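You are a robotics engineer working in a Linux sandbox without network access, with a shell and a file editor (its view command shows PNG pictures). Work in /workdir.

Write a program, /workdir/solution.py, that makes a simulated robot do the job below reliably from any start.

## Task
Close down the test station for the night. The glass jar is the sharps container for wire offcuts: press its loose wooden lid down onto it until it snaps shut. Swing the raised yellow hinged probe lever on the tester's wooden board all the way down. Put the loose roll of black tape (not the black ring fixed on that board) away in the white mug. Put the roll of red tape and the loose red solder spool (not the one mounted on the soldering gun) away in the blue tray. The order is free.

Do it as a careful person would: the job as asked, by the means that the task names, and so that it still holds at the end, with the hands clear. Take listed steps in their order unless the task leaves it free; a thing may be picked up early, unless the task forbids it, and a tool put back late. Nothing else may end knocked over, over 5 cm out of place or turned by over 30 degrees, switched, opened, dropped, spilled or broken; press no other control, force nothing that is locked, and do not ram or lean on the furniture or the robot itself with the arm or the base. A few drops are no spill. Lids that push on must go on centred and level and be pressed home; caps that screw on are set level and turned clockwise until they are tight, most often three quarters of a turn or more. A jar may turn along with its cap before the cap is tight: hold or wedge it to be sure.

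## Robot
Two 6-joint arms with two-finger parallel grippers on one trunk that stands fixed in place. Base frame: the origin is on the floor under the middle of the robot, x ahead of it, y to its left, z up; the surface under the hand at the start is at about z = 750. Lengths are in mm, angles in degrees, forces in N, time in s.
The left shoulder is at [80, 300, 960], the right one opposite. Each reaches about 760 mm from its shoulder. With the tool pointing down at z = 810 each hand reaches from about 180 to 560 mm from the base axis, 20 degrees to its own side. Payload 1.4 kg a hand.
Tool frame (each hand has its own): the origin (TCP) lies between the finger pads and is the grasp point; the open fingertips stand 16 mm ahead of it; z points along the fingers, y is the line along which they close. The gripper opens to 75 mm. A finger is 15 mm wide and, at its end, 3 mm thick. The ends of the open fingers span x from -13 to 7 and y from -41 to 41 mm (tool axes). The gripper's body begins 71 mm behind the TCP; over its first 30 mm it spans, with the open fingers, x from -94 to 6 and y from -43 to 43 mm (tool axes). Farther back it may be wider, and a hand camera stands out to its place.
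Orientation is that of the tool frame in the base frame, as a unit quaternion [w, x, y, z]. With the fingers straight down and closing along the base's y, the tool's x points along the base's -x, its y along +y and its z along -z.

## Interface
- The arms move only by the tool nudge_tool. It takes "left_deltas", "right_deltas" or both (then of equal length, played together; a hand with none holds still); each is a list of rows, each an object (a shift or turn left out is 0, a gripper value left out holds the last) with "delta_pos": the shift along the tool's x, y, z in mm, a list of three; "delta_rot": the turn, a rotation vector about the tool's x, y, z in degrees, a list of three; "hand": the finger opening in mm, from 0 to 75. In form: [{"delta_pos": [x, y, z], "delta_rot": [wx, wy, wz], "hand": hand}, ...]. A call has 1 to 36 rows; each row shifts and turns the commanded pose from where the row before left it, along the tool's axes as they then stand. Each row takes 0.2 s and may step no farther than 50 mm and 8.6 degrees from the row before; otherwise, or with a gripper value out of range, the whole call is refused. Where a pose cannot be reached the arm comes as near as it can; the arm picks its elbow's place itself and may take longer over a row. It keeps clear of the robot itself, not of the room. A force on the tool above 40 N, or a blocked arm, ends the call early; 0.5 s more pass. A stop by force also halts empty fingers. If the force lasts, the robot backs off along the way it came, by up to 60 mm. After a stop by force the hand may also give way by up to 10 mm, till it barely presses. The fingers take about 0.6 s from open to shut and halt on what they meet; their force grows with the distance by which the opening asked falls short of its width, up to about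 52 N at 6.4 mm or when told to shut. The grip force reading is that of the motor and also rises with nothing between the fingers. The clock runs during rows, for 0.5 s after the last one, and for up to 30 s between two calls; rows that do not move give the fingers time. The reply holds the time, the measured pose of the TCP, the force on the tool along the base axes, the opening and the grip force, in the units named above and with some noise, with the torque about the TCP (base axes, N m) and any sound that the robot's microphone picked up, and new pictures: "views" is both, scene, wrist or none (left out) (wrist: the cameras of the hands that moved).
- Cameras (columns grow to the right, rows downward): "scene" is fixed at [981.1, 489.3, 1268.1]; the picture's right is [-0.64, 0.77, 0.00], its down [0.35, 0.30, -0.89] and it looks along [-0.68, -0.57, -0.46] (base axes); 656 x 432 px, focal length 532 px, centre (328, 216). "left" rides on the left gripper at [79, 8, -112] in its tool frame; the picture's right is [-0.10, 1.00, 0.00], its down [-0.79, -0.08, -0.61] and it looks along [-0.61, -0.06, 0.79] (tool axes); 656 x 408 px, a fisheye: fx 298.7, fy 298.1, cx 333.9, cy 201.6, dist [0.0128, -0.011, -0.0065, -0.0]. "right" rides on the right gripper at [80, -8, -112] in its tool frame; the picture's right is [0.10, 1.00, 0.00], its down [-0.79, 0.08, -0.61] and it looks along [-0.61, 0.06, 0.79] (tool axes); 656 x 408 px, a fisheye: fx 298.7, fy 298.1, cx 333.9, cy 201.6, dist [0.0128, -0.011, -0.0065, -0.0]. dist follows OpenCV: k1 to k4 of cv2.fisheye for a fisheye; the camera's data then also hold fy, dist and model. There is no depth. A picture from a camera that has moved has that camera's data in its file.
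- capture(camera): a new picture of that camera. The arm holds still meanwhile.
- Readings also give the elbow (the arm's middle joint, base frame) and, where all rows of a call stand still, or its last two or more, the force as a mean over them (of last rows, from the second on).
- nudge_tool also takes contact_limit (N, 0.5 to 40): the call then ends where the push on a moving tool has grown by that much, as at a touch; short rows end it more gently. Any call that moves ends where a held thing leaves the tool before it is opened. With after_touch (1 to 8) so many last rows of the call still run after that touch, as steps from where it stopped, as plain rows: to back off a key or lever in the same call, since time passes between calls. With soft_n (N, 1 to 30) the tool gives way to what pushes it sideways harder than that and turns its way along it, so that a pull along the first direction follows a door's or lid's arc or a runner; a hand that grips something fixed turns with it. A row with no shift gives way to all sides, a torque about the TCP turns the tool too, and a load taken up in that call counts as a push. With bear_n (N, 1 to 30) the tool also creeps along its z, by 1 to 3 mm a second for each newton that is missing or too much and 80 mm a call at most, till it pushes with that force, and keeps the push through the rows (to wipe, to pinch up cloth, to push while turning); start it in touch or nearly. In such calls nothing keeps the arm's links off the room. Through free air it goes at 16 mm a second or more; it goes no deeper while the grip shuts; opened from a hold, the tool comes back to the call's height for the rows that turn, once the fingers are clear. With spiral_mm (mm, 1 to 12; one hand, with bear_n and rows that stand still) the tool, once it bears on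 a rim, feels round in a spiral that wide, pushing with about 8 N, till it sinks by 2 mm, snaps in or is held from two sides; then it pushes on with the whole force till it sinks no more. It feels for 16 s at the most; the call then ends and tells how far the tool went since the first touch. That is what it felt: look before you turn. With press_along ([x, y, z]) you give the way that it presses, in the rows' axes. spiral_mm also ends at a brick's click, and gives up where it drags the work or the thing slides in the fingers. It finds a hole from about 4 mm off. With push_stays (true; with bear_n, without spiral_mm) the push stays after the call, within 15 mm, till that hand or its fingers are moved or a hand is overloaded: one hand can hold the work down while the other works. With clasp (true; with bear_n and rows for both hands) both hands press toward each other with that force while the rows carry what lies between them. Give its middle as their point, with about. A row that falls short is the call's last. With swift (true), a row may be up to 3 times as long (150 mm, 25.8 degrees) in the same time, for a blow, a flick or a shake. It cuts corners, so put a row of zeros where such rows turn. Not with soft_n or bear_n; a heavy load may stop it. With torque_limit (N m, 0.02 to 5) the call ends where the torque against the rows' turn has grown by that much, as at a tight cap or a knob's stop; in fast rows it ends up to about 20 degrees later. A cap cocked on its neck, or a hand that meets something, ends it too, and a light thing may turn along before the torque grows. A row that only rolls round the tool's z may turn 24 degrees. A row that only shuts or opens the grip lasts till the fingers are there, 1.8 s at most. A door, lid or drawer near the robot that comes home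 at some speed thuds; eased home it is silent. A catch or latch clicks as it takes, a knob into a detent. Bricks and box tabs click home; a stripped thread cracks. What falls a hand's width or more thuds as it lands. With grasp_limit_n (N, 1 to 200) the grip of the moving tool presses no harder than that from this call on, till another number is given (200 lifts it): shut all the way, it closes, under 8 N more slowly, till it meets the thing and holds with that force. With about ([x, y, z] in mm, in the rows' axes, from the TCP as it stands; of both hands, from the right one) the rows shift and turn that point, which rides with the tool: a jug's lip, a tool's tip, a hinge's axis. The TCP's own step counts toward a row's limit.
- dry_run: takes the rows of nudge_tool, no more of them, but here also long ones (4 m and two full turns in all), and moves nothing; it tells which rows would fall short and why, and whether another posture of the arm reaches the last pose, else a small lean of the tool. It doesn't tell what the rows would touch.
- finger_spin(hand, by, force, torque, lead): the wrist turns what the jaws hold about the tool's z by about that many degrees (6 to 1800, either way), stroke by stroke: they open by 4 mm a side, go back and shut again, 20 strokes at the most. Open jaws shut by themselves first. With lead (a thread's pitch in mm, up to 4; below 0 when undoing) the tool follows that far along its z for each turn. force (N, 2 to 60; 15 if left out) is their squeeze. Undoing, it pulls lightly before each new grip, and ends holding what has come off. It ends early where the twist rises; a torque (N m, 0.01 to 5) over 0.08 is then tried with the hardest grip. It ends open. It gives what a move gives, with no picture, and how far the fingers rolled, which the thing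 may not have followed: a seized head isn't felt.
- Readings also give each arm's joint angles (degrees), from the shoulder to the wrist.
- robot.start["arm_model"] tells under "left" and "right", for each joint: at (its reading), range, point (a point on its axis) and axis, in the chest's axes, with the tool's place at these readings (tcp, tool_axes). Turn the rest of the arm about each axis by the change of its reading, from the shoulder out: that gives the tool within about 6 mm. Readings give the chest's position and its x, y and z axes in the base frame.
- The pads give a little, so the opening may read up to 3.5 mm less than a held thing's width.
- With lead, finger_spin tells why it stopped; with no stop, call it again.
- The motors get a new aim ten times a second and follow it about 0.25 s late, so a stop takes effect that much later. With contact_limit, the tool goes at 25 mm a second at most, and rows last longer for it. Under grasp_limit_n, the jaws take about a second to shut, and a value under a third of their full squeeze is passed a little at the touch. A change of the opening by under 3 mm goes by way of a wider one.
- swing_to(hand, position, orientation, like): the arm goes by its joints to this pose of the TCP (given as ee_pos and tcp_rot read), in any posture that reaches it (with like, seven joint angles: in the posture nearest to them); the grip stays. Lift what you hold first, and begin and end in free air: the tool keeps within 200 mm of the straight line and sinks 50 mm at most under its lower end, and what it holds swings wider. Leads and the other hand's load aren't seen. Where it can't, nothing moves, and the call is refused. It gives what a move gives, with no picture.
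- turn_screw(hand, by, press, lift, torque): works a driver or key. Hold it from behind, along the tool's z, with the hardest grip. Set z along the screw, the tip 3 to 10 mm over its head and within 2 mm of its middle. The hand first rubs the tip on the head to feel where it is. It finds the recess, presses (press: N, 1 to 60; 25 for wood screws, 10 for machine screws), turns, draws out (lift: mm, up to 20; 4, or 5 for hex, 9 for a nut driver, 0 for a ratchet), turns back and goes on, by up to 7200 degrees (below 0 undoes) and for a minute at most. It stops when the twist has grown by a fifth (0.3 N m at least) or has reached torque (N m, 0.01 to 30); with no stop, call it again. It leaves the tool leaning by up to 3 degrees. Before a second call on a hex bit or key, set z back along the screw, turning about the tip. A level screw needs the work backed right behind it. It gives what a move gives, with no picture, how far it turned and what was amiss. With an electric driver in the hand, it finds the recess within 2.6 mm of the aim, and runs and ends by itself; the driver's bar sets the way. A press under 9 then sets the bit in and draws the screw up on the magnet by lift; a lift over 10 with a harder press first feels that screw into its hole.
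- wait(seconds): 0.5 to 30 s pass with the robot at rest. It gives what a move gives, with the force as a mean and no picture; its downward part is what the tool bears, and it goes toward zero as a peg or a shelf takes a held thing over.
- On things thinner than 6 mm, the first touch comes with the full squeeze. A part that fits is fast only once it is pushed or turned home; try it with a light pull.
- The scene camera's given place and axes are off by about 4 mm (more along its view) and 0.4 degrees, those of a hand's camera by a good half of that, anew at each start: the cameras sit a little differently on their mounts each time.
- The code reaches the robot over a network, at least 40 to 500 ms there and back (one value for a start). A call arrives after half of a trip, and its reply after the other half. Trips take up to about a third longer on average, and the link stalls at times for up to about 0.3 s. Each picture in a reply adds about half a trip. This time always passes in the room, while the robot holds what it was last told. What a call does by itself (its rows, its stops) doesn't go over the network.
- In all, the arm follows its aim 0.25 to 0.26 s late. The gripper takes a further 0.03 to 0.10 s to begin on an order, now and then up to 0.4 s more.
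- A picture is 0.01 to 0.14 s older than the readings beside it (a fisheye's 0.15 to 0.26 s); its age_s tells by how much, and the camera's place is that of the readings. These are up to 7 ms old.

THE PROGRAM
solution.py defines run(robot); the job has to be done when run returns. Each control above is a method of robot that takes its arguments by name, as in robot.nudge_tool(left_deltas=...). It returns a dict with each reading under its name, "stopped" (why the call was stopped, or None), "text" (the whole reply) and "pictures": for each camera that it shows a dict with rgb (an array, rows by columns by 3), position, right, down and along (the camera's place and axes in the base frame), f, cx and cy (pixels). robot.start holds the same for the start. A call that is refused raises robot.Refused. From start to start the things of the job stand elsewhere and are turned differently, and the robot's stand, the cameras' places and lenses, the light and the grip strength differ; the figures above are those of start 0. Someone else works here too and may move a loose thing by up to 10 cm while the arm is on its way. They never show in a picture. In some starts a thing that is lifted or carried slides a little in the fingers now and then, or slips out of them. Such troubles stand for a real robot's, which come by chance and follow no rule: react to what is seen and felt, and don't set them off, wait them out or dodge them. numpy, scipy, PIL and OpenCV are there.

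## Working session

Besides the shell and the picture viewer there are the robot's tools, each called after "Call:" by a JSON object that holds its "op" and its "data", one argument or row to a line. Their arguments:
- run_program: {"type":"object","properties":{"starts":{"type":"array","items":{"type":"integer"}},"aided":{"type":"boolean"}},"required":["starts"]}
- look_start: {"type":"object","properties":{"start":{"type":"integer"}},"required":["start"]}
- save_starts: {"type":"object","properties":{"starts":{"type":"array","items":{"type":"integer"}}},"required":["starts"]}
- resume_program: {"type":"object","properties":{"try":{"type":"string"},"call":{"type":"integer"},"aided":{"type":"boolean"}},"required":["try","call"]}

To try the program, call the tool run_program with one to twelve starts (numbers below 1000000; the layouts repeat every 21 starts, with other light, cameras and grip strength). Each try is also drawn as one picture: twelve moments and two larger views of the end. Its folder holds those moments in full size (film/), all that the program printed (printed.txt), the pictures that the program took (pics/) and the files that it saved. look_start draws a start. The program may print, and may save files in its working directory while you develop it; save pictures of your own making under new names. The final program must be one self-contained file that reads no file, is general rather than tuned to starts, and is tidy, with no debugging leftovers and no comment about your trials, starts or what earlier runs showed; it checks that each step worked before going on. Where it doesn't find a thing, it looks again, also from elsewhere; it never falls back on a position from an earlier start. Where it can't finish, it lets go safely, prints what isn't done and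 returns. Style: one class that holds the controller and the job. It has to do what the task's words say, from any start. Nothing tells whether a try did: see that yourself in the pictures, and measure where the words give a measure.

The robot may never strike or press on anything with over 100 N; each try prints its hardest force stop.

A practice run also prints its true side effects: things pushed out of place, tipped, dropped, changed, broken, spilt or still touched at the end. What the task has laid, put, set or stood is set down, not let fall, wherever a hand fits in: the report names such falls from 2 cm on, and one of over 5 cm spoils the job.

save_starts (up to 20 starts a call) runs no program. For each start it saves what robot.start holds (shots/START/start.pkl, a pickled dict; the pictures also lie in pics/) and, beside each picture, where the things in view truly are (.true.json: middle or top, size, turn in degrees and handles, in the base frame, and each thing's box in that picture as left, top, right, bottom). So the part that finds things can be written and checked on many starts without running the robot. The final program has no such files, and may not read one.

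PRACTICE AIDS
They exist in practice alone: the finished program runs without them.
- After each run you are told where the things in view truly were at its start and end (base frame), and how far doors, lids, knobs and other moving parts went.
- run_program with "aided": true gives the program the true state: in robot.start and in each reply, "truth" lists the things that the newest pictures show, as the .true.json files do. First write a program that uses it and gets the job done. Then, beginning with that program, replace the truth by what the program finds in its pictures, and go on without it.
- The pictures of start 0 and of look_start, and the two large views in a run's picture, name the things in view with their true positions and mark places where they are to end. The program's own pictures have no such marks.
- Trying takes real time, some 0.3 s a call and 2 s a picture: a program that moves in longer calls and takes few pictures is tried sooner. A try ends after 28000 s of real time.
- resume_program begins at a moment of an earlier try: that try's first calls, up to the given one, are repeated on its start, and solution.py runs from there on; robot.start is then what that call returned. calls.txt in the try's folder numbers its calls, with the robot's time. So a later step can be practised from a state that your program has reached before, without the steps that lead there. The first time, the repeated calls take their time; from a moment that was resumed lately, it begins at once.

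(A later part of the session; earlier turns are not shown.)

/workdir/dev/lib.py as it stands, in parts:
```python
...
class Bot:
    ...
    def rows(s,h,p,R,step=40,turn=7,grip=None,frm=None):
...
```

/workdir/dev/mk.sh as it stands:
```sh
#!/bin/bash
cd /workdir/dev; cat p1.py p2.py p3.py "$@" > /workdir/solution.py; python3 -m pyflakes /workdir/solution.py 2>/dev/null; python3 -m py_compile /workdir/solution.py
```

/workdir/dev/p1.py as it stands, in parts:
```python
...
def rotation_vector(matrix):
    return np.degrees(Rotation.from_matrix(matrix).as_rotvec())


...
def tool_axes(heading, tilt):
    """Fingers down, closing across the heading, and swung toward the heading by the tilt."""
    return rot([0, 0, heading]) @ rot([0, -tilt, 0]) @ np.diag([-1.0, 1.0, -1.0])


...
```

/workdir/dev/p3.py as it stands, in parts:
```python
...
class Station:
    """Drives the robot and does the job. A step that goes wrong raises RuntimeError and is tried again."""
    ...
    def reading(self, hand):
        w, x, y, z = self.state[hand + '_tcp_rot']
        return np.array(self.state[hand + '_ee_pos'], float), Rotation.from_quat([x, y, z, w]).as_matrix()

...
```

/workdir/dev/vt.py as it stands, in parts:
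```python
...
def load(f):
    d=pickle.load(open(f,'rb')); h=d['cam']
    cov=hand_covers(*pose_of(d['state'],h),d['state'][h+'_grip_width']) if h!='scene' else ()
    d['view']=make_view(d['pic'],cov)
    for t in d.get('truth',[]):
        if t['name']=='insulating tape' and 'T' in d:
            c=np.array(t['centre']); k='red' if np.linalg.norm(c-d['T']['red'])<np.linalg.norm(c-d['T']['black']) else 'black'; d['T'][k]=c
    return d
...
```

```bash
cd /workdir/dev; sed -n 1,420p p3.py
```

```text
# ---------------------------------------------------------------------------- the job

WORK_AREA = np.array([450.0, 0.0, TABLE]), 420.0  # middle and radius of the table within reach
# Where a hand goes to look over the table: x, y toward its own side, z, heading inward, tilt.
LOOKOUTS = ((350, 190, 1040, 15, 16), (330, 90, 990, 25, 0), (480, 170, 1000, 20, 28), (330, 330, 1010, -10, 10))
REST = np.array([300.0, 330.0, 980.0])
TRAVEL_HEIGHT = 925.0
SURE, LIKELY = 0.44, 0.33  # least score of a new find, and of a thing seen again where it was
GRASP_POINT = np.array([-0.5, 0.0, 7.0])  # in the tool frame: on the axis of a held roll or spool
HOOK_OVERHANG = 2.0
ATTEMPTS = 4
# The Kalman filter's state: the errors of each arm's joint readings, the error of the scene
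# camera's direction, and the position of each thing.
PART = {'left': slice(0, 6), 'right': slice(6, 12), 'scene': slice(12, 15),
        **{name: slice(15 + 3 * i, 18 + 3 * i) for i, name in enumerate(SHAPES)}}


class Station:
    """Drives the robot and does the job. A step that goes wrong raises RuntimeError and is tried again."""

    def __init__(self, robot):
        self.robot = robot
        self.state = robot.start
        self.estimate = np.zeros(15 + 3 * len(SHAPES))
        self.covariance = np.diag(np.square([1.0, 1.2, 1.2, 1.6, 1.6, 2.0] * 2 + [0.6] * 3 + [0] * 3 * len(SHAPES)))
        self.mounts = {hand: [] for hand in HANDS}  # how far each hand's camera was seen to sit off
        self.aim = {hand: self.pose(hand) for hand in HANDS}  # where each tool is meant to be
        self.told = dict(self.aim)  # the pose that its motors were given for that
        self.sag = {hand: np.zeros(6) for hand in HANDS}
        self.resting = set()
        self.sounds = []
        self.shapes = dict(SHAPES)
        self.things = {}  # the position and axes of each thing whose place is known
        self.held = None
        self.done = set()

    # ------------------------------------------------------------------ moving

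    def reading(self, hand):
        w, x, y, z = self.state[hand + '_tcp_rot']
        return np.array(self.state[hand + '_ee_pos'], float), Rotation.from_quat([x, y, z, w]).as_matrix()

    def joints(self, hand):
        """The true joint angles, as far as the readings' errors are known."""
        return inverse_kinematics(hand, *self.reading(hand)) + self.estimate[PART[hand]]

    def pose(self, hand):
        return forward_kinematics(hand, self.joints(hand))[:2]

    def opening(self, hand):
        return self.state[hand + '_grip_width']

    def reachable(self, hand, position, axes):
        q = inverse_kinematics(hand, position, axes) - self.estimate[PART[hand]]
        return bool(np.all(q > JOINT_MIN + JOINT_SPARE) and np.all(q < JOINT_MAX - JOINT_SPARE))

    def nudge(self, hand, rows, **options):
        """Play rows on one arm. If it is stopped, take its pose afresh and raise."""
        for first in range(0, len(rows), 36):
            self.state = self.robot.nudge_tool(**{hand + '_deltas': rows[first:first + 36]}, **options)
            lines = self.state['text'].splitlines()
            self.sounds += [line for line in lines if line.startswith('heard')]
            trouble = self.state['stopped'] or next((line for line in lines if 'out of reach' in line), None)
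            if trouble:
                self.aim[hand], self.told[hand] = self.pose(hand), self.reading(hand)
                raise RuntimeError(trouble)

    def rows_to(self, hand, position, axes):
        """Rows that take the commanded pose to a new one."""
        start, start_axes = self.told[hand]
        shift, turn = position - start, rotation_vector(start_axes.T @ axes)
        count = int(max(np.linalg.norm(shift) / 48, np.linalg.norm(turn) / 8.4)) + 1
        self.told[hand] = position, axes
        return [{'delta_pos': (shift @ start_axes @ rot(turn * i / count) / count).tolist(),
                 'delta_rot': (turn / count).tolist()} for i in range(count)]

    def follow(self, hand, poses, step=28.0, press=0.0):
        """Go through poses along straight lines, within the joints' limits and allowing for their
        friction, sag and load; press adds a downward force. Returns the joints' error at the end."""
        self.resting.discard(hand)
        error, last, rows = self.estimate[PART[hand]], self.joints(hand), []
        if self.held and self.held.hand == hand:
            press -= SHAPES[self.held.name].weight
        for pose in poses:
            for position, axes in poses_between(self.aim[hand], pose, step):
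                q = np.clip(inverse_kinematics(hand, position, axes), JOINT_MIN + error, JOINT_MAX + error)
                lead = JOINT_LAG * np.tanh((q - last) / 0.15) + press_offsets(hand, q, press)
                rows += self.rows_to(hand, *forward_kinematics(hand, q + lead - error - self.sag[hand])[:2])
                last = q
            self.aim[hand] = pose
        self.nudge(hand, rows)
        return self.joints(hand) - last

    def move(self, hand, position, axes=None, **options):
        return self.follow(hand, [(position, self.aim[hand][1] if axes is None else axes)], **options)

    def settle(self, hand, position, axes=None, step=14.0, within=2.0):
        """Move through free air and correct till the tool is there."""
        for _ in range(4):
            error = self.move(hand, position, axes, step=step)
            miss = np.linalg.norm((self.pose(hand)[0] - position) * [1, 1, 0.6])
            if miss > 14:
                raise RuntimeError('something is in the way')
            self.sag[hand] += 0.6 * np.clip(error, -1.5, 1.5)
            if miss < within:
                break

    def travel(self, hand, position, axes):
        """Go to a pose over the top of everything on the table, with the other arm out of the way."""
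        for other in set(HANDS) - {hand}:
            self.rest(other)
        self.cross(hand, position, axes)

    def cross(self, hand, position, axes):
        start, start_axes = self.aim[hand]
        self.follow(hand, [(at_height(start, max(start[2], TRAVEL_HEIGHT)), start_axes),
                           (at_height(position, max(position[2], TRAVEL_HEIGHT)), axes), (position, axes)])

    def rest(self, hand):
        if hand not in self.resting:
            self.cross(hand, REST * [1, np.sign(SHOULDER[hand][1]), 1], tool_axes(0, 10))
            self.resting.add(hand)

    def grip(self, hand, opening, force=200):
        self.nudge(hand, [{'hand': float(opening)}], grasp_limit_n=force)
        return self.opening(hand)

    def fingertip(self, hand):
        position, axes = self.pose(hand)
        return position + axes @ FINGERTIP

    def bear(self, hand, spot, force):
        """Press down with the fingertips at the height where they are, while going to a spot."""
        tip = at_height(spot, self.fingertip(hand)[2])
        self.move(hand, tip - self.aim[hand][1] @ FINGERTIP, step=2.0, press=force)

    # ------------------------------------------------------------------ seeing

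    def view(self, camera):
        """A new picture, with its camera put where it truly is and what the hand hides marked."""
        view = make_view(self.robot.capture(camera=camera)['pictures'][camera])
        view.camera, view.estimate = camera, self.estimate.copy()
        if camera == 'scene':
            view.axes = view.axes @ rot(self.estimate[PART[camera]]).T
            view.pivots, view.hinges = view.position, np.eye(3)
            return view
        read_position, read_axes = self.reading(camera)
        position, axes, view.pivots, view.hinges = forward_kinematics(camera, self.joints(camera))
        view.position = position + axes @ read_axes.T @ (view.position - read_position)
        view.axes = view.axes @ read_axes @ axes.T
        opening, mounts = self.opening(camera), self.mounts[camera]
        if opening > 70 and not self.held:
            fingers = fit_shape(view, fingers_shape(opening), position, axes, [2.5, 2.5, 2.5, 0, 0, 0])
            mounts.append((*(fingers.position - position) @ axes, fingers.score ** 6))
        if mounts:
            view.position = view.position - axes @ np.average(mounts, 0, np.array(mounts)[:, 3] + 1e-9)[:3]
        body = box_points((-94, 6), (-60, 0, 60), (-68, -110))
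        for points in (finger_points(opening, 1), finger_points(opening, -1), body):
            cover(view, position + points @ axes.T)
        if self.held and self.held.hand == camera:
            self.see_held(view, position, axes)
        return view

    def see_held(self, view, position, axes):
        """See how the held thing now lies in the fingers, and mark what it hides."""
        held, shape = self.held, SHAPES[self.held.name]
        fit = fit_shape(view, shape, position + axes @ held.offset, axes @ held.turn, [3, 3, 4, 6, 6, 6])
        if fit.score > LIKELY:
            held.offset, held.turn = (fit.position - position) @ axes, axes.T @ fit.axes
        cover(view, position + self.load_points() @ axes.T)

    def slopes(self, view, name, point):
        """How the gap between a point seen and the named thing changes with the filter's state."""
        slopes = np.zeros((3, len(self.estimate)))
        slopes[:, PART[view.camera]] = np.radians(np.cross(view.hinges, point - view.pivots)).T
        slopes[:, PART[name]] = -np.eye(3)
        return slopes

    def track(self, view, name, shape):
        """Fit a shape where its thing is expected."""
        thing = self.things[name]
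        slopes = self.slopes(view, name, thing.position)
        doubt = np.minimum(2 + np.sqrt(np.diag(slopes @ self.covariance @ slopes.T)), 14)
        lean = 0.25 * doubt[2]
        axes = thing.axes if name == 'lid' else rot([0, 0, bearing(thing.axes[:, 0])])
        return fit_shape(view, shape, thing.position, axes, np.r_[doubt, np.hypot(shape.slack / 4, (lean, lean, 0))])

    def spot(self, view, name):
        """The best fit of a thing in a picture, where it was or where it may have got to, or None."""
        shape, fits, area = self.shapes[name], [], WORK_AREA
        if name in self.things:
            area = self.things[name].position, 125.0
            if sample(view.seen, project(view, area[0] + circle(shape.radius, 0, 12))[None]).any():
                fits = [fit for fit in [self.track(view, name, shape)] if fit.score > LIKELY]
        if shape is SHAPES[name]:
            height_doubt = 0.0 if view.camera == 'scene' else 5.0 if len(self.mounts[view.camera]) > 1 else 10.0
            fits += [fit for fit in find_shape(view, shape, *area, height_doubt) if fit.score > SURE]
        return max(fits, key=lambda fit: fit.score, default=None)

    def surprise(self, view, name, fit):
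        """For a fit: its squared distance from the estimate in standard deviations, and the filter's
        estimate and covariance once it is taken in."""
        ray, slopes = fit.position - view.position, self.slopes(view, name, fit.position)
        gap = fit.position - view.estimate[PART[name]] + slopes @ (self.estimate - view.estimate)
        across = 0.7 + np.linalg.norm(ray) / 300
        noise = (across ** 2 * np.eye(3) + 0.018 ** 2 * np.outer(ray, ray)) / max(fit.seen, 0.2) ** 2
        weight = np.linalg.inv(slopes @ self.covariance @ slopes.T + noise)
        gain = self.covariance @ slopes.T @ weight
        return gap @ weight @ gap, self.estimate - gain @ gap, self.covariance - gain @ slopes @ self.covariance

    def place(self, name, position, axes, doubt):
        """Start afresh with where a thing is."""
        part = PART[name]
        self.things[name] = SimpleNamespace(position=position, axes=axes)
        self.estimate[part] = position
        self.covariance[part], self.covariance[:, part] = 0, 0
        self.covariance[part, part] = np.diag(np.square(doubt))

    def take_in(self, view, name, fit):
        """Bring the filter up to date with a fit. A thing that is not where it was has been moved:
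        it rests on the table or in the tray or, failing that, on something else."""
        for height_doubt in (3.5 if name == 'lid' else 1.0, 40.0):
            if name in self.things and self.surprise(view, name, fit)[0] < 16:
                break
            floor = TRAY_FLOOR if name in ('red tape', 'spool', 'black tape') and self.over_tray(fit.position) else 0
            self.place(name, at_height(fit.position, SHAPES[name].z + floor), fit.axes, (100, 100, height_doubt))
        _, self.estimate, self.covariance = self.surprise(view, name, fit)
        self.things[name].axes = fit.axes
        for known, thing in self.things.items():
            thing.position = self.estimate[PART[known]].copy()

    def look(self, camera):
        """Take a picture and bring the things up to date; returns the fits of those seen in it."""
        if camera in HANDS:
            self.covariance[PART[camera], PART[camera]] += 0.1 ** 2 * np.eye(6)
        view = self.view(camera)
        fits = {name: self.spot(view, name) for name in SHAPES if not (self.held and name == self.held.name)}
        fits = {name: fit for name, fit in fits.items() if fit}
        seen = {name: fit for name, fit in fits.items()
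                if not any(other.score > fit.score and np.linalg.norm(other.position - fit.position) < 30
                           for rival, other in fits.items() if 'tray' not in (name, rival))}
        for name in sorted(seen, key=lambda name: self.surprise(view, name, seen[name])[0]):
            self.take_in(view, name, seen[name])
        return seen

    def look_out(self, hand, x, y, z, heading, tilt):
        side = np.sign(SHOULDER[hand][1])
        self.grip(hand, FULL_OPENING)
        self.travel(hand, np.array([x, side * y, z], float), tool_axes(-side * heading, tilt))
        return self.look(hand)

    def locate(self, name):
        """Look from one place after another till a thing is found."""
        for lookout, hand in itertools.product(LOOKOUTS, HANDS):
            if name not in self.things:
                self.look_out(hand, *lookout)
            if name not in self.things and hand == 'right':
                self.rest(hand)
                self.look('scene')
        if name not in self.things:
            raise RuntimeError(f'the {name} is not to be seen')
        return self.things[name]

    def sight(self, hand, name):
        """See a thing with the hand's camera, or else forget where it was."""
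        if name not in self.look(hand):
            self.things.pop(name, None)
            raise RuntimeError(f'the {name} is not where it was')
        return self.things[name]

    def close_in(self, hand, name, axes, goal, back):
        """Come up along the fingers' line to a distance back from where goal() wants the tool, and
        look again from there. Raises if the thing has been moved meanwhile."""
        for _ in range(3):
            expected = goal()
            self.settle(hand, expected - back * axes[:, 2], axes)
            self.sight(hand, name)
            off = np.linalg.norm(goal() - expected)
            if off > 25:
                raise RuntimeError(f'the {name} has been moved')
            if off < 5:
                break

    # ------------------------------------------------------------------ keeping clear

    def posts(self, without=()):
        """The things as upright cylinders (x, y, radius, top)."""
        posts = []
        for name, thing in self.things.items():
            shape = self.shapes[name]
            if name in without:
                continue
            if name == 'tray':
                posts += [(x, y, 2.0, TABLE + shape.height) for x, y, _ in thing.position + TRAY_RIM @ thing.axes.T]
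            elif name == 'lever':
                points = (self.lever_point(shape.angle, along, 10) for along in range(0, 81, 20))
                posts += [(x, y, 20.0, z + 18) for x, y, z in points]
            elif name == 'lid':
                posts.append((*thing.position[:2], shape.radius, TABLE + (101 if name in self.done else shape.height)))
            else:
                posts.append((*thing.position[:2], shape.radius, thing.position[2] + shape.height / 2))
        return np.array(posts).reshape(-1, 4)

    def crowding(self, points, posts):
        """A cost for coming near the posts, or where the mug's handle may be."""
        room = clearance(points, posts)
        cost = max(0.0, 20 - room) ** 2 / 6 if room > -1 else np.inf
        if 'mug' in self.things:
            handle = np.array([[*self.things['mug'].position[:2], 77.0, TABLE + 85]])
            cost += 0.4 * max(0.0, 10 - clearance(points, handle))
        return cost

    def stance(self, hands, heading, point, offset, tilts, stray=0):
        """A hand and tool axes, as near as may be to the heading and the first tilt, that reach a
        point with the offset in the tool frame and can draw back from it."""
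        for aside, tilt, hand in itertools.product(sorted(range(-stray, stray + 1, 10), key=abs), tilts, hands):
            axes = tool_axes(heading + aside, tilt)
            position = point - axes @ offset
            if all(self.reachable(hand, position + shift, axes) for shift in (12 * UP, -60 * axes[:, 2])):
                return hand, axes
        raise RuntimeError('it is out of reach')

    @staticmethod
    def nearest_hands(point):
        return sorted(HANDS, key=lambda hand: distance(point, SHOULDER[hand]))

    # ------------------------------------------------------------------ the lid

    def snapped(self):
        return any('snap' in sound for sound in self.sounds)

    def close_lid(self):
        self.locate('lid')
        for hand in HANDS:
            self.rest(hand)
        normal = self.things['lid'].axes[:, 2]
        self.look('scene')
        lid = self.things['lid']
        normal = normal + lid.axes[:, 2]
        hands = self.nearest_hands(lid.position)
        if slope(normal) > 7:
            hands = [self.centre_lid(hands, normal)]
        self.press_lid(hands)

    def centre_lid(self, hands, normal):
        """A lid that hangs askew in the jar's mouth jams when pressed. Tip it level by its high edge,
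        then draw it across the rim till it drops in. Returns the hand that did it."""
        def goal():
            axes_of_lid = rot([0, 0, bearing(normal)]) @ rot([0, slope(normal), 0])
            return self.things['lid'].position + axes_of_lid @ [-44.3 - HOOK_OVERHANG, 0, 12] - axes @ FINGERTIP

        top = self.things['lid'].position + 25 * UP - 40 * direction(bearing(normal))
        hand, axes = self.stance(hands, bearing(normal), top, FINGERTIP, range(20, 42, 3), 40)
        self.grip(hand, 0)
        self.travel(hand, goal() - 90 * axes[:, 2], axes)
        normal = normal + self.sight(hand, 'lid').axes[:, 2]
        self.close_in(hand, 'lid', axes, goal, 35)
        self.settle(hand, goal() + 5 * UP, step=6.0, within=1.2)
        low = direction(bearing(normal))
        level = goal() - slope(normal) / 19 * (6.5 * low + 12 * UP)
        self.follow(hand, [(goal(), axes), (level, axes)], step=2.5)
        spot = level + axes @ FINGERTIP
        for _ in range(2):
            self.bear(hand, spot, 4.5)
        start = self.fingertip(hand)
        for drawn in np.arange(2.0, 22.0, 2.0):
            tip = self.fingertip(hand)
            if self.snapped() or tip[2] < min(start[2], spot[2] + 2) - 5 or (tip - start) @ low > 10:
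                break
            self.bear(hand, spot + drawn * low, 4.5)
        self.move(hand, self.pose(hand)[0] + 30 * UP - 8 * low, step=8.0)
        self.place('lid', at_height(self.things['lid'].position + 6 * low, SHAPES['lid'].z - 2), np.eye(3), (8, 8, 4))
        return hand

    def press_lid(self, hands):
        """Press on the lid's middle till it snaps."""
        def goal():
            return self.things['lid'].position + 12.5 * UP - axes @ (FINGERTIP + [3, 0, 0])

        centre = self.things['lid'].position
        hand, axes = self.stance(hands[:1], bearing(centre - SHOULDER[hands[0]]), centre + 20 * UP,
                                 FINGERTIP, range(16, 50, 3))
        self.grip(hand, 0)
        self.travel(hand, goal() - 80 * axes[:, 2], axes)
        if slope(self.sight(hand, 'lid').axes[:, 2]) > 7:
            raise RuntimeError('the lid is still askew')
        self.settle(hand, goal() + 12 * UP)
        self.move(hand, goal(), step=6.0)
        for force in (5, 10, 15, 22, 28):
            self.bear(hand, goal() + axes @ FINGERTIP, force)
            if force >= 15 and self.snapped():
                break
        self.bear(hand, goal() + axes @ FINGERTIP, 0)
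        self.move(hand, goal() - 80 * axes[:, 2], step=14.0)
        if slope(self.sight(hand, 'lid').axes[:, 2]) > 7 or not self.snapped():
            raise RuntimeError('the lid has not snapped shut')

    # ------------------------------------------------------------------ the lever

    def lever_point(self, angle, along=LEVER_LENGTH, above=17.0):
        """A point that rides on the lever at an angle; by default, where its peg is held."""
        lever = self.things['lever']
        return lever.position + rot([0, 0, bearing(lever.axes[:, 0])]) @ rot([0, -angle, 0]) @ [along, 0, above]

    def see_lever(self, hand):
        """See the angle at which the lever stands."""
        view = self.view(hand)
        score, angle = max((self.track(view, 'lever', lever_shape(angle)).score, angle)
                           for angle in range(0, LEVER_RAISED + 1, 5))
        if score < LIKELY:
            raise RuntimeError('the lever is not to be seen')
        self.shapes['lever'] = lever_shape(angle)
        return angle

    def lower_lever(self):
        """Hold the lever by its peg and guide it down along its arc."""
        def goal():
            return self.lever_point(self.shapes['lever'].angle) - axes @ hold
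```

```bash
cd /workdir/dev; sed -n 421,1000p p3.py; cat hook.py
```

```text
        def stance(hands):
            return self.stance(hands, bearing(-self.things['lever'].axes[:, 0]),
                               self.lever_point(self.shapes['lever'].angle), hold, range(14, 42, 3), 20)

        def overlook():
            return self.lever_point(0, 95, 150) - axes @ hold

        hold = np.array([1.0, 0.0, 6.0])
        hand, axes = stance(self.nearest_hands(self.locate('lever').position))
        self.grip(hand, 42)
        self.travel(hand, overlook(), axes)
        if self.shapes['lever'].angle < LEVER_RAISED and self.see_lever(hand) <= 5:
            return
        self.look(hand)
        hand, axes = stance([hand])
        self.move(hand, goal() - 70 * axes[:, 2], axes)
        self.close_in(hand, 'lever', axes, goal, 32)
        self.settle(hand, goal(), step=8.0)
        if not 7 < self.grip(hand, 0, force=12) < 24:
            raise RuntimeError('the fingers missed the lever')
        angles = range(self.shapes['lever'].angle - 5, -6, -5)
        self.shapes['lever'] = lever_shape(LEVER_RAISED - 5)
        self.follow(hand, [(self.lever_point(angle) - axes @ hold, axes) for angle in angles], step=8.0)
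        self.move(hand, self.aim[hand][0], press=4.0)
        self.grip(hand, 36)
        self.follow(hand, [(self.aim[hand][0] + 50 * UP, axes), (overlook(), axes)], step=16.0)
        if self.see_lever(hand) > 5:
            raise RuntimeError('the lever is not down')

    # ------------------------------------------------------------------ putting things away

    def load_points(self):
        """Points on the held thing, in the tool frame."""
        shape = SHAPES[self.held.name]
        return self.held.offset + cylinder(shape.radius, -shape.height / 2, shape.height / 2)[::2] @ self.held.turn.T

    @staticmethod
    def grasp_position(name, centre, axes):
        """Where the tool takes a thing with that centre: its fingertips just clear of the table."""
        lowest = axes @ (FINGERTIP + [5, 0, 0])
        return at_height(centre - axes @ GRASP_POINT, centre[2] - SHAPES[name].height / 2 + 3 - lowest[2])

    def tray_places(self, name, hand, tilt):
        """(cost, centre, axes) of the ways to set a thing down in the tray. The end that is nearer
        to what is still to come is kept free."""
        tray, shape, posts = self.things['tray'], SHAPES[name], self.posts(without=[name])
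        to_come = [self.things[other].position for other in {'red tape', 'spool'} - {name} - self.done
                   if other in self.things]
        fingers = hand_points(2 * shape.radius + 10)
        for x, y in itertools.product((-56, -44, 44, 56), (0, -13, 13, -26, 26)):
            centre = tray.position + tray.axes @ [x, y, 0]
            centre[2] = shape.z + TRAY_FLOOR
            cost = self.crowding(centre + circle(shape.radius, -shape.height / 2, 16), posts)
            cost -= sum(0.3 * (distance(centre, other) - distance(tray.position, other)) for other in to_come)
            for aside in range(-60, 61, 20) if np.isfinite(cost) else ():
                axes = tool_axes(bearing(centre - SHOULDER[hand]) + aside, tilt)
                position = self.grasp_position(name, centre, axes)
                if self.reachable(hand, position, axes) and self.reachable(hand, position + 50 * UP, axes):
                    yield cost + self.crowding(position + fingers @ axes.T, posts) + 0.04 * abs(aside), centre, axes

    def plan_pick(self, name, into, hands):
        """The hand, tilt and tool axes that take a thing with most room, and also reach where it goes."""
        centre, posts, fingers = self.things[name].position, self.posts(without=[name]), hand_points(FULL_OPENING)
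        plans = []
        for hand, tilt in itertools.product(hands, range(12, 49, 6)):
            picks = []
            for aside in range(-75, 76, 15):
                axes = tool_axes(bearing(centre - SHOULDER[hand]) + aside, tilt)
                position = self.grasp_position(name, centre, axes)
                if all(self.reachable(hand, position + shift, axes) for shift in (0, 45 * UP, -110 * axes[:, 2])):
                    points = np.concatenate([position + (fingers - [0, 0, back]) @ axes.T for back in (0, 20, 45)])
                    picks.append((self.crowding(points, posts) + 0.3 * tilt + 0.05 * abs(aside), axes))
            if picks:
                cost, axes = min(picks, key=lambda pick: pick[0])
                if into == 'tray':
                    cost += min((place[0] for place in self.tray_places(name, hand, tilt)), default=np.inf)
                else:
                    cost += 0.1 * distance(self.things[into].position, SHOULDER[hand]) - 0.15 * tilt
                plans.append((cost + 0.02 * distance(centre, SHOULDER[hand]), hand, tilt, axes))
        plans = [plan for plan in plans if np.isfinite(plan[0])]
        if not plans:
            raise RuntimeError(f'the {name} is out of reach')
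        return min(plans, key=lambda plan: plan[0])[1:]

    def pick(self, name, into):
        def goal():
            return self.grasp_position(name, self.things[name].position, axes)

        self.locate(into)
        self.locate(name)
        for _ in range(3):
            hand, tilt, axes = self.plan_pick(name, into, HANDS)
            expected = goal()
            self.grip(hand, FULL_OPENING)
            self.travel(hand, expected - 130 * axes[:, 2], axes)
            self.sight(hand, name)
            if distance(goal(), expected) < 15:
                break
        self.close_in(hand, name, axes, goal, 40)
        position, thing = goal(), self.things[name]
        self.move(hand, position, step=7.0)
        if self.pose(hand)[0][2] > position[2] + 8:
            raise RuntimeError(f'the fingers came down on the {name}')
        if abs(self.grip(hand, 0) - 2 * SHAPES[name].radius + 3) > 6:
            raise RuntimeError(f'the fingers missed the {name}')
        self.held = SimpleNamespace(name=name, hand=hand, tilt=tilt, taken=self.aim[hand], turn=axes.T,
                                    offset=(thing.position - position) @ axes)
        del self.things[name]
        self.move(hand, position + 20 * UP, step=7.0)
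        self.check_hold()

    def check_hold(self):
        if self.opening(self.held.hand) < 12:
            raise RuntimeError(f'the {self.held.name} has slipped out')

    def carry(self, position, axes):
        """Take the held thing to a pose by the lowest way that is clear, in case it slips."""
        hand, posts = self.held.hand, self.posts()
        points = np.r_[hand_points(self.opening(hand)), self.load_points()]

        def room(poses):
            return min(clearance(where + points @ how.T, posts) for where, how in poses)

        start, start_axes = self.aim[hand]
        middle, middle_axes = poses_between((start, start_axes), (position, axes), count=2)[0]
        across = direction(bearing(position - start) + 90)
        for rise, swerve in itertools.product(range(0, 140, 10), (0, 15, -15, 30, -30)):
            z = max(start[2], position[2]) + rise
            way = [(at_height(start, z), start_axes), (at_height(middle + swerve * across, z), middle_axes),
                   (at_height(position, z), axes)]
            needed = min(14.0, room(way[:1]), room(way[2:])) - 1
            if room(poses_between(*way[:2], 15) + poses_between(*way[1:], 15)) > max(needed, 4):
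                break
        self.follow(hand, way + [(position, axes)], step=20.0)
        self.check_hold()

    def set_down(self, position):
        """Lower the held thing till it stands with the tool at a position, and let go."""
        hand = self.held.hand
        self.move(hand, position - 2 * UP, step=6.0, press=SHAPES[self.held.name].weight)
        self.check_hold()
        if self.pose(hand)[0][2] > position[2] + 10:
            self.move(hand, position + 45 * UP, step=10.0)
            raise RuntimeError(f'something lies under the {self.held.name}')
        self.release()

    def release(self):
        hand = self.held.hand
        self.grip(hand, min(self.opening(hand) + 12, FULL_OPENING))
        self.held = None

    def over_tray(self, point):
        tray = self.things.get('tray')
        return bool(tray) and bool(np.all(np.abs((point - tray.position) @ tray.axes)[:2] < (74, 44)))

    def in_tray(self, name):
        position = self.things[name].position
        return self.over_tray(position) and position[2] < SHAPES[name].z + TRAY_FLOOR + 10

    def put_in_tray(self, name):
        def place():
            places = [(cost + 0.05 * distance(centre, self.aim[hand][0]), centre, axes)
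                      for cost, centre, axes in self.tray_places(name, hand, self.held.tilt) if np.isfinite(cost)]
            if not places:
                raise RuntimeError('there is no room in the tray within reach')
            _, centre, axes = min(places, key=lambda way: way[0])
            lowest = (self.load_points() @ axes.T)[:, 2].min()
            return centre, at_height(centre - axes @ self.held.offset, TABLE + TRAY_FLOOR - lowest), axes

        self.locate('tray')
        self.locate(name)
        if self.in_tray(name):
            return
        self.pick(name, 'tray')
        hand = self.held.hand
        centre, position, axes = place()
        for _ in range(3):
            self.carry(position + 42 * UP, axes)
            self.sight(hand, 'tray')
            centre, position, axes = place()
            if distance(position, self.aim[hand][0]) < 15:
                break
        self.settle(hand, position + 34 * UP, axes, within=3.0)
        self.set_down(position)
        self.place(name, centre, np.eye(3), (4, 4, 1))
        self.follow(hand, [(position + 40 * UP, axes), (position + 40 * UP - 110 * axes[:, 2], axes)], step=16.0)
        self.sight(hand, name)
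        if not self.in_tray(name):
            raise RuntimeError(f'the {name} is not in the tray')

    def put_in_mug(self, name):
        """The hand does not fit into the mug: it lets go with its fingertips just over the rim."""
        def mouth():
            return self.things['mug'].position + SHAPES['mug'].height / 2 * UP

        def goal():
            lowest = axes @ (FINGERTIP + [5, 0, 0])
            return at_height(mouth() - axes @ self.held.offset, mouth()[2] + 2 - lowest[2])

        self.pick(name, 'mug')
        hand = self.held.hand
        for _ in range(4):
            expected = mouth()
            _, axes = self.stance([hand], bearing(expected - SHOULDER[hand]), expected + 36 * UP,
                                  self.held.offset, range(self.held.tilt, 60, 2))
            self.carry(goal() + 30 * UP, axes)
            self.sight(hand, 'mug')
            if distance(mouth(), expected) < 12:
                break
        self.settle(hand, goal() + 16 * UP, step=8.0, within=1.5)
        self.sight(hand, 'mug')
        self.settle(hand, goal() + 10 * UP, step=4.0, within=1.5)
        self.move(hand, goal(), step=4.0)
        self.check_hold()
        self.release()
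        above = self.aim[hand][0] + 25 * UP
        self.follow(hand, [(above, axes), (above - 90 * axes[:, 2], axes)], step=14.0)
        if name in self.look(hand) and not self.in_mug(name):
            raise RuntimeError(f'the {name} is not in the mug')

    def in_mug(self, name):
        thing, mug = self.things[name], self.things['mug']
        return distance(thing.position, mug.position) < 25 and thing.position[2] < mug.position[2] + 25

    # ------------------------------------------------------------------ the whole job

    def recover(self):
        """After a step went wrong: put back what is held, let go and draw the hands back."""
        if self.held and self.opening(self.held.hand) > 12:
            position, axes = self.held.taken
            self.carry(position + 20 * UP, axes)
            self.set_down(position)
        self.held = None
        for hand in set(HANDS) - self.resting:
            if self.opening(hand) > 4:
                self.grip(hand, min(self.opening(hand) + 25, FULL_OPENING))
            position, axes = self.aim[hand]
            if position[2] < TRAVEL_HEIGHT:
                self.follow(hand, [(position + 25 * UP, axes), (position + 25 * UP - 50 * axes[:, 2], axes)], step=14.0)

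    def inspect(self):
        """Look over the table with both hands, and take back what is not as it should be."""
        for hand in HANDS[::-1]:
            seen = self.look_out(hand, *LOOKOUTS[0])
            self.done -= {name for name in ('red tape', 'spool') if name in seen and not self.in_tray(name)}
            if 'black tape' in seen and not ('mug' in self.things and self.in_mug('black tape')):
                self.done.discard('black tape')

    def attempt(self, label, step, *arguments):
        try:
            step(*arguments)
            return True
        except (RuntimeError, self.robot.Refused) as trouble:
            print(f'{label}: {trouble}')
            return False

    def close_down(self):
        steps = {'lid': (self.close_lid,), 'lever': (self.lower_lever,),
                 'red tape': (self.put_in_tray, 'red tape'), 'spool': (self.put_in_tray, 'spool'),
                 'black tape': (self.put_in_mug, 'black tape')}
        self.attempt('survey', self.inspect)
        for _ in range(2):
            for name, _ in itertools.product(steps, range(ATTEMPTS)):
                if name in self.done:
                    continue
                if self.attempt(name, *steps[name]):
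                    self.done.add(name)
                else:
                    self.attempt('recovery', self.recover)
            self.attempt('inspection', self.inspect)
            if self.done == set(steps):
                break
        for hand in HANDS:
            self.attempt('rest', self.rest, hand)
        undone = [name for name in steps if name not in self.done]
        print('Not done: ' + ', '.join(undone) if undone else 'The test station is closed down.')


def run(robot):
    Station(robot).close_down()


import pickle, time, sys
np.set_printoptions(precision=1,suppress=True,linewidth=170)
def truths(L):
    T={}
    for t in L:
        n=t['name']; c=np.array(t['centre'],float)
        if n=='insulating tape': T.setdefault('tapes',[]).append(c)
        elif n=='probe lever': T['lever']=np.array(t['pivot']); T['angle']=t['now']
        elif n=='lid': T[n]=c; T['tilt']=t['tilt']
        elif n=='glass storage jar': T['jar']=c
        elif n=='mug': T[n]=c-19*direction(t['yaw'])+[0,0,.5]
        elif n=='blue tray': T['tray']=c
        elif n=='solder spool': T['spool']=c
    return T
class Dev(Station):
    n=0; truth={}
    def log(s,*a):
        with open('log.txt','a') as f: print(f"[{s.state['clock']:.0f}]",*a,file=f)
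    def __init__(s,robot):
        super().__init__(robot); cap=robot.capture; outer=s
        class R:
            def __getattr__(_,k): return getattr(robot,k)
            def capture(_,camera):
                r=cap(camera=camera); outer.n+=1
                d={'pic':r['pictures'][camera],'cam':camera,'tag':outer.tag,'state':{k:v for k,v in outer.state.items() if k not in('pictures','truth','arm_model')},'truth':r.get('truth',[]),'held':outer.held and dict(vars(outer.held)),
                   'mem':{k:getattr(outer,k) for k in('things','estimate','covariance','mounts','done')},'angle':outer.shapes['lever'].angle}
                pickle.dump(d,open(f'snap_{outer.n:03d}_{camera}.pkl','wb')); outer.truth=truths(r.get('truth',[])); return r
        s.robot=R(); s.tag=''
    def nudge(s,hand,rows,**o):
        try: super().nudge(hand,rows,**o)
        finally:
            f=sys._getframe(1); names=[]
            while f and len(names)<5: names.append(f.f_code.co_name); f=f.f_back
            p,R=s.pose(hand); keys=('clock','_ee_pos','_tcp_rot','_contact_force','_mean force','_ft_torque','_grip_width','_grasp_force','_joint angles','_elbow','chest','joints allow')
            s.log('/'.join(n for n in names[::-1] if n not in('follow','move','attempt','close_down','run','nudge')),hand[0],len(rows),'aim',s.aim[hand][0],'err',p-s.aim[hand][0],'w',s.opening(hand),*[l for l in s.state['text'].split('\n') if not any(k in l.split(':')[0] for k in keys)])
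    def look(s,cam):
        seen=super().look(cam); out=[]; T=s.truth
        for k,v in seen.items():
            p=s.things[k].position; c=T.get('tapes',[]) if 'tape' in k else [T[k]] if k in T else []
            out.append(f"{k[:5]}:{v.score:.2f}"+('[%.0f,%.0f,%.0f]'%tuple(p) if not c else '(%.0f,%.0f,%.0f)'%tuple(min((p-x for x in c),key=np.linalg.norm)))+(f' s{slope(v.axes[:,2]):.0f}@{bearing(v.axes[:,2]):.0f}' if k=='lid' else ''))
        s.log(f'LOOK {s.n}',cam,*out,*([f"TRUE lid {T['lid']} {T['tilt']} jar {T.get('jar')}"] if s.tag=='lid' and 'lid' in T else []),*([f'HELD {s.held.offset} lean {slope(s.pose(cam)[1]@s.held.turn[:,2]):.0f}'] if s.held and cam==s.held.hand else [])); return seen
    def place(s,name,position,axes,doubt):
        if name in s.things: s.log('PLACE',name,s.things[name].position,'->',position,doubt)
        super().place(name,position,axes,doubt)
    def see_lever(s,hand):
        a=super().see_lever(hand); s.log('LEVER',s.n,a,'true',s.truth.get('angle')); return a
    def attempt(s,label,step,*a):
        if label!='recovery': s.tag=label
        s.log('=====',label)
        def wrapped():
            try: step(*a)
            except Exception as e: s.log('TROUBLE',label,repr(e)); raise
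        return super().attempt(label,wrapped)
    def plan_pick(s,name,into,hands):
        t=time.process_time(); r=super().plan_pick(name,into,hands); p=s.grasp_position(name,s.things[name].position,r[2])
        s.log('PLAN',r[0],'tilt',r[1],'head %.0f'%bearing(-r[2][:,0]),'clear %.0f'%clearance(p+hand_points(75)@r[2].T,s.posts([name])),'%.1fs'%(time.process_time()-t)); return r
def run(robot):
    Dev(robot).close_down()
```

```bash
cd /workdir; grep -n -i "body\|TROUBLE\|PLAN\|=====" runs/017_start24/log.txt | cut -c1-260 | head -50; cat dev/t_plan.py; python3 - <<'E'
import pickle,json
s=pickle.load(open('shots/24/start.pkl','rb'))
print(s.keys())
print(json.dumps(s['arm_model'])[:2500])
E
```

```text
1:[0] ===== survey
10:[12] ===== lid
43:[55] ===== lever
56:[76] TROUBLE lever RuntimeError('stopped in row 6 (right hand): the held thing left the tool; the commanded pose is now the measured one')
57:[76] ===== recovery
60:[79] ===== lever
77:[102] ===== red tape
78:[102] PLAN right tilt 30 head 13 clear 15 1.3s
82:[110] pick/close_in/settle r 7 aim [308.2 -54.7 805.6] err [0. 0. 0.] w 74.6 right hand out of reach, approached as far as the arm can: row 7 (row 7: the arm would meet the robot's body; short by 6.0 mm and 0.0 degrees)
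83:[110] TROUBLE red tape RuntimeError("right hand out of reach, approached as far as the arm can: row 7 (row 7: the arm would meet the robot's body; short by 6.0 mm and 0.0 degrees)")
84:[110] ===== recovery
87:[113] ===== red tape
88:[113] PLAN right tilt 36 head -2 clear 17 1.4s
92:[120] pick/close_in/settle r 7 aim [285.9 -47.6 829.8] err [0. 0. 0.] w 74.6 right hand out of reach, approached as far as the arm can: row 5 (row 5: the arm would meet the robot's body; short by 8.0 mm and 0.0 degrees)
93:[120] TROUBLE red tape RuntimeError("right hand out of reach, approached as far as the arm can: row 5 (row 5: the arm would meet the robot's body; short by 8.0 mm and 0.0 degrees)")
94:[120] ===== recovery
97:[122] ===== red tape
98:[122] PLAN right tilt 36 head -2 clear 17 1.3s
102:[128] pick/close_in/settle r 7 aim [285.3 -50.1 828.6] err [0. 0. 0.] w 74.6 right hand out of reach, approached as far as the arm can: row 5 (row 5: the arm would meet the robot's body; short by 8.0 mm and 0.0 degrees)
103:[128] TROUBLE red tape RuntimeError("right hand out of reach, approached as far as the arm can: row 5 (row 5: the arm would meet the robot's body; short by 8.0 mm and 0.0 degrees)")
104:[128] ===== recovery
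107:[131] ===== red tape
108:[131] PLAN right tilt 36 head -2 clear 17 1.3s
112:[137] pick/close_in/settle r 7 aim [282.7 -52.8 827.9] err [0. 0. 0.] w 74.6 right hand out of reach, approached as far as the arm can: row 5 (row 5: the arm would meet the robot's body; short by 9.0 mm and 0.0 degrees)
113:[137] TROUBLE red tape RuntimeError("right hand out of reach, approached as far as the arm can: row 5 (row 5: the arm would meet the robot's body; short by 9.0 mm and 0.0 degrees)")
114:[137] ===== recovery
117:[140] ===== spool
118:[140] PLAN right tilt 12 head 74 clear 52 1.4s
137:[170] ===== black tape
138:[170] PLAN left tilt 18 head -23 clear 34 0.2s
159:[197] ===== inspection
168:[210] ===== red tape
169:[210] PLAN right tilt 36 head -2 clear 16 0.9s
174:[220] pick/close_in/settle r 7 aim [283.3 -45.3 830.4] err [0. 0. 0.] w 75.0 right hand out of reach, approached as far as the arm can: row 5 (row 5: the arm would meet the robot's body; short by 9.0 mm and 0.0 degrees)
175:[220] TROUBLE red tape RuntimeError("right hand out of reach, approached as far as the arm can: row 5 (row 5: the arm would meet the robot's body; short by 9.0 mm and 0.0 degrees)")
176:[220] ===== recovery
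179:[223] ===== red tape
180:[223] PLAN right tilt 36 head -2 clear 16 1.0s
184:[229] pick/close_in/settle r 7 aim [280.9 -47.9 829.1] err [0. 0. 0.] w 75.0 right hand out of reach, approached as far as the arm can: row 5 (row 5: the arm would meet the robot's body; short by 9.0 mm and 0.0 degrees)
185:[229] TROUBLE red tape RuntimeError("right hand out of reach, approached as far as the arm can: row 5 (row 5: the arm would meet the robot's body; short by 9.0 mm and 0.0 degrees)")
186:[229] ===== recovery
189:[231] ===== red tape
190:[231] PLAN right tilt 36 head -2 clear 16 0.9s
194:[237] pick/close_in/settle r 7 aim [281.2 -47.  830.7] err [0. 0. 0.] w 75.0 right hand out of reach, approached as far as the arm can: row 5 (row 5: the arm would meet the robot's body; short by 10.0 mm and 0.0 degrees)
195:[237] TROUBLE red tape RuntimeError("right hand out of reach, approached as far as the arm can: row 5 (row 5: the arm would meet the robot's body; short by 10.0 mm and 0.0 degrees)")
196:[237] ===== recovery
199:[240] ===== red tape
200:[240] PLAN right tilt 36 head -2 clear 16 0.9s
204:[246] pick/close_in/settle r 7 aim [281.8 -44.6 829. ] err [0. 0. 0.] w 75.0 right hand out of reach, approached as far as the arm can: row 5 (row 5: the arm would meet the robot's body; short by 10.0 mm and 0.0 degrees)
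205:[246] TROUBLE red tape RuntimeError("right hand out of reach, approached as far as the arm can: row 5 (row 5: the arm would meet the robot's body; short by 10.0 mm and 0.0 degrees)")
"""plan feasibility on the true layouts"""
from replay import *
import json
class Q: pass
def layout(s):
    T={}; tapes=[]
    for f in glob.glob(f'../shots/{s}/**/*.true.json',recursive=True):
        L=json.load(open(f)); L=L if isinstance(L,list) else L['things']; t=truths(L); tapes+=t.pop('tapes',[]); T.update(t)
        for x in L:
            if x['name']=='blue tray': T['ty']=x['yaw']
            if x['name']=='probe lever': T['ly']=bearing(np.array(x['axis']))+90
    tapes=np.unique(np.array(tapes),axis=0); i=np.linalg.norm(tapes-T['tray'],axis=1).argmin(); T['red tape']=tapes[i]; T['black tape']=tapes[1-i]
    q=Q(); q.start=pickle.load(open(f'../shots/{s}/start.pkl','rb')); S=Station(q)
    for k in SHAPES: S.place(k,T[k],rot([0,0,{'tray':T['ty']+90,'lever':T['ly']}.get(k,0)]),(1,1,1))
    S.shapes['lever']=lever_shape(0); S.done={'lid','lever'}; return S
def plan_all(S):
    out=[]
    for name,into in (('red tape','tray'),('spool','tray'),('black tape','mug')):
        try:
            h,t,ax=S.plan_pick(name,into,HANDS); c=S.things[name].position; p=S.grasp_position(name,c,ax)
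            o=f"{name[:3]} {h[0]} t{t} a{(bearing(-ax[:,0])-bearing(c-SHOULDER[h])):.0f} c{clearance(p+hand_points(75)@ax.T,S.posts([name])):.0f}"
            if into=='tray':
                cost,centre,ax=min(S.tray_places(name,h,t),key=lambda w:w[0]+0.05*distance(w[1],p)); tr=S.things['tray']
                o+=f" ->{((centre-tr.position)@tr.axes)[:2]} c{clearance(S.grasp_position(name,centre,ax)+hand_points(2*SHAPES[name].radius+10)@ax.T,S.posts([name])):.0f}"; S.place(name,centre,np.eye(3),(1,1,1)); S.done.add(name)
            else:
                m=S.things['mug'].position+47.5*UP; _,ax=S.stance([h],bearing(m-SHOULDER[h]),m+36*UP,np.array([1,0,11.]),range(t,60,2)); o+=f' ->t{180-slope(ax[:,2]):.0f}'
        except RuntimeError as e: o=f'!!{name} {e}'
        out.append(o)
    return out
if __name__=='__main__':
    for s in range(int(sys.argv[1]),21,2): print(s,' | '.join(plan_all(layout(s))),flush=True)
dict_keys(['stopped', 'text', 'clock', 'left_ee_pos', 'left_tcp_rot', 'left_contact_force', 'left_ft_torque', 'left_grip_width', 'left_grasp_force', 'left_joint angles', 'left_elbow', 'right_ee_pos', 'right_tcp_rot', 'right_contact_force', 'right_ft_torque', 'right_grip_width', 'right_grasp_force', 'right_joint angles', 'right_elbow', 'chest position', 'chest axes', 'pictures', 'arm_model'])
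{"left": {"at": [0.24, 26.71, 0.0, 93.26, 59.68, 90.39, -0.19], "range": [[-148.0, 173.0], [-88.0, 118.0], [0.0, 0.0], [2.0, 175.0], [-88.0, 88.0], [2.0, 178.0], [-118.0, 118.0]], "point": [[60.0, 300.0, -40.9], [80.0, 299.9, 0.0], [80.0, 299.9, 0.0], [198.7, 299.4, 235.8], [440.9, 298.4, 165.4], [480.8, 298.2, 91.7], [441.6, 298.6, 56.1]], "axis": [[0.0, 0.0, -1.0], [0.0042, 1.0, 0.0], [0.0, 0.0, 0.0], [0.0042, 1.0, 0.0], [0.0042, 1.0, 0.0], [1.0, -0.0042, 0.0061], [-0.0062, -0.0067, 1.0]], "slides": [false, false, false, false, false, false, false], "tcp": [398.4, 299.9, -75.2], "tool_axes": [[-1.0, 0.0074, -0.0061], [0.0074, 1.0, 0.0067], [0.0062, 0.0067, -1.0]]}, "right": {"at": [35.12, -1.57, 0.0, 92.94, 87.6, 90.13, 35.08], "range": [[-148.0, 173.0], [-88.0, 118.0], [0.0, 0.0], [2.0, 175.0], [-88.0, 88.0], [2.0, 178.0], [-118.0, 118.0]], "point": [[60.0, -300.0, -40.9], [76.3, -288.5, 0.0], [76.3, -288.5, 0.0], [70.4, -292.6, 263.9], [272.0, -150.9, 318.0], [305.4, -127.4, 244.7], [273.6, -149.8, 208.7]], "axis": [[0.0, 0.0, 1.0], [-0.5753, 0.8179, 0.0], [0.0, 0.0, 0.0], [-0.5753, 0.8179, 0.0], [-0.5753, 0.8179, 0.0], [-0.8178, -0.5752, -0.0178], [0.0159, 0.0085, -0.9998]], "slides": [false, false, false, false, false, false, false], "tcp": [231.7, -148.8, 77.0], "tool_axes": [[-0.9999, -0.0007, -0.0159], [-0.0008, 1.0, 0.0085], [0.0159, 0.0085, -0.9998]]}}
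```

View /workdir/start0/pics/000_scene.png

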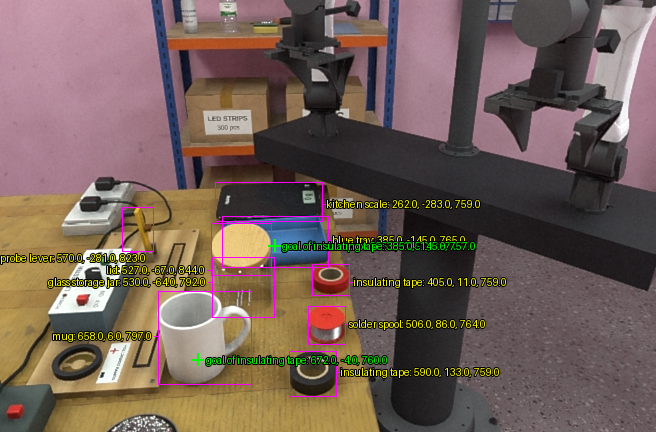

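```bash
cd /workdir/dev; cat > e7.py <<'E'

import time
def run(robot):
    S=Station(robot); f=open('log.txt','w')
    def dry(hand,poses):
        p,R=S.reading(hand); rows=[]
        for q,Q in poses:
            rows.append({'delta_pos':((q-p)@R).tolist(),'delta_rot':rotation_vector(R.T@Q).tolist()}); p,R=q,Q
        t=time.time(); r=robot.dry_run(**{hand+'_deltas':rows}); return r,time.time()-t
    first=True
    for hand,y in (('right',-50),('right',-180),('right',60)):
      for tilt,head in ((36,0),(18,0),(24,45)):
        for z in (760,800,840,880,930,990):
            ax=tool_axes(head,tilt)
            r,t=dry(hand,[(np.array([380,y,1000.]),ax),(np.array([380,y,z*1.]),ax)]+[(np.array([x,y,z*1.]),ax) for x in range(330,130,-10)])
            if first: print({k:v for k,v in r.items() if k not in('pictures',)},t,file=f); first=False
            print(hand,y,tilt,head,z,r['text'][:420].replace('\n',' | '),file=f)
E
./mk.sh e7.py
```

```text
(no output)
```

Call:
{"op": "run_program", "data": {
  "starts": [24]
}}

```text
start 24: the program ran to its end; ended at 4 s after 54 calls; force stops 0; side effects: none; picture: runs/018_start24/film.png
truly, at the start (base frame, mm): glass storage jar middle [420.0, -20.0, 792.0], turned -90.0 degrees; probe lever middle [601.0, -146.0, 823.0], turned to 95.0 degrees (shut 0.0, open 95.0); insulating tape middle [337.0, 179.0, 759.0], turned -176.0 degrees; mug middle [470.0, 92.0, 797.0], turned 11.0 degrees; solder spool middle [293.0, 89.0, 764.0], turned 135.0 degrees; blue tray middle [375.0, -180.0, 765.0], turned -87.0 degrees; insulating tape middle [326.0, -52.0, 759.0], turned -87.0 degrees; pliers handle middle [418.0, 299.0, 755.0], turned to 17.0 degrees (shut 0.0, open 32.0); long-nose pliers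 middle [395.0, 326.0, 755.0], turned -117.0 degrees; gun power switch middle [302.0, 337.0, 786.0], slid to 8.0 (shut 0.0, open 8.0); soldering gun middle [306.0, 384.0, 766.0], turned -88.0 degrees; lamp cap middle [447.0, 396.0, 756.0], turned -31.0 degrees; steel wool middle [525.0, 265.0, 768.0], turned -90.0 degrees; steel dish middle [525.0, 265.0, 759.0], turned -90.0 degrees; lamp cap middle [443.0, 450.0, 756.0], turned 92.0 degrees; solder feed trigger middle [285.0, 429.0, 763.0], slid to -0.0 (shut 0.0, open 9.0)
truly, at the end (base frame, mm): glass storage jar middle [420.0, -20.0, 792.0], turned -90.0 degrees; probe lever middle [601.0, -146.0, 823.0], turned to 95.0 degrees (shut 0.0, open 95.0); insulating tape middle [337.0, 179.0, 759.0], turned -176.0 degrees; mug middle [470.0, 92.0, 797.0], turned 11.0 degrees; solder spool middle [293.0, 89.0, 764.0], turned 135.0 degrees; blue tray middle [375.0, -180.0, 765.0], turned -87.0 degrees; insulating tape middle [326.0, -52.0, 759.0], turned -87.0 degrees; pliers handle middle [418.0, 299.0, 755.0], turned to 17.0 degrees (shut 0.0, open 32.0); long-nose pliers middle [395.0, 326.0, 755.0], turned -117.0 degrees; gun power switch middle [302.0, 337.0, 786.0], slid to 8.0 (shut 0.0, open 8.0); soldering gun middle [306.0, 384.0, 766.0], turned -88.0 degrees; lamp cap middle [447.0, 396.0, 756.0], turned -31.0 degrees; steel wool middle [525.0, 265.0, 768.0], turned -90.0 degrees; steel dish middle [525.0, 265.0, 759.0], turned -90.0 degrees; lamp cap middle [443.0, 450.0, 756.0], turned 92.0 degrees; solder feed trigger middle [285.0, 429.0, 763.0], slid to -0.0 (shut 0.0, open 9.0)
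truly, parts that move: probe lever turns from 0 (shut) to 95 (open) degrees: 95 at the start, 95 to 95 on the way, 95 at the end; pliers handle turns from 0 (shut) to 32 (open) degrees: 17 at the start, 17 to 17 on the way, 17 at the end; gun power switch slides from 0 (shut) to 8 (open) mm: 8 at the start, 8 to 8 on the way, 8 at the end; solder feed trigger slides from 0 (shut) to 9 (open) mm: -0 at the start, -0 to -0 on the way, -0 at the end
```

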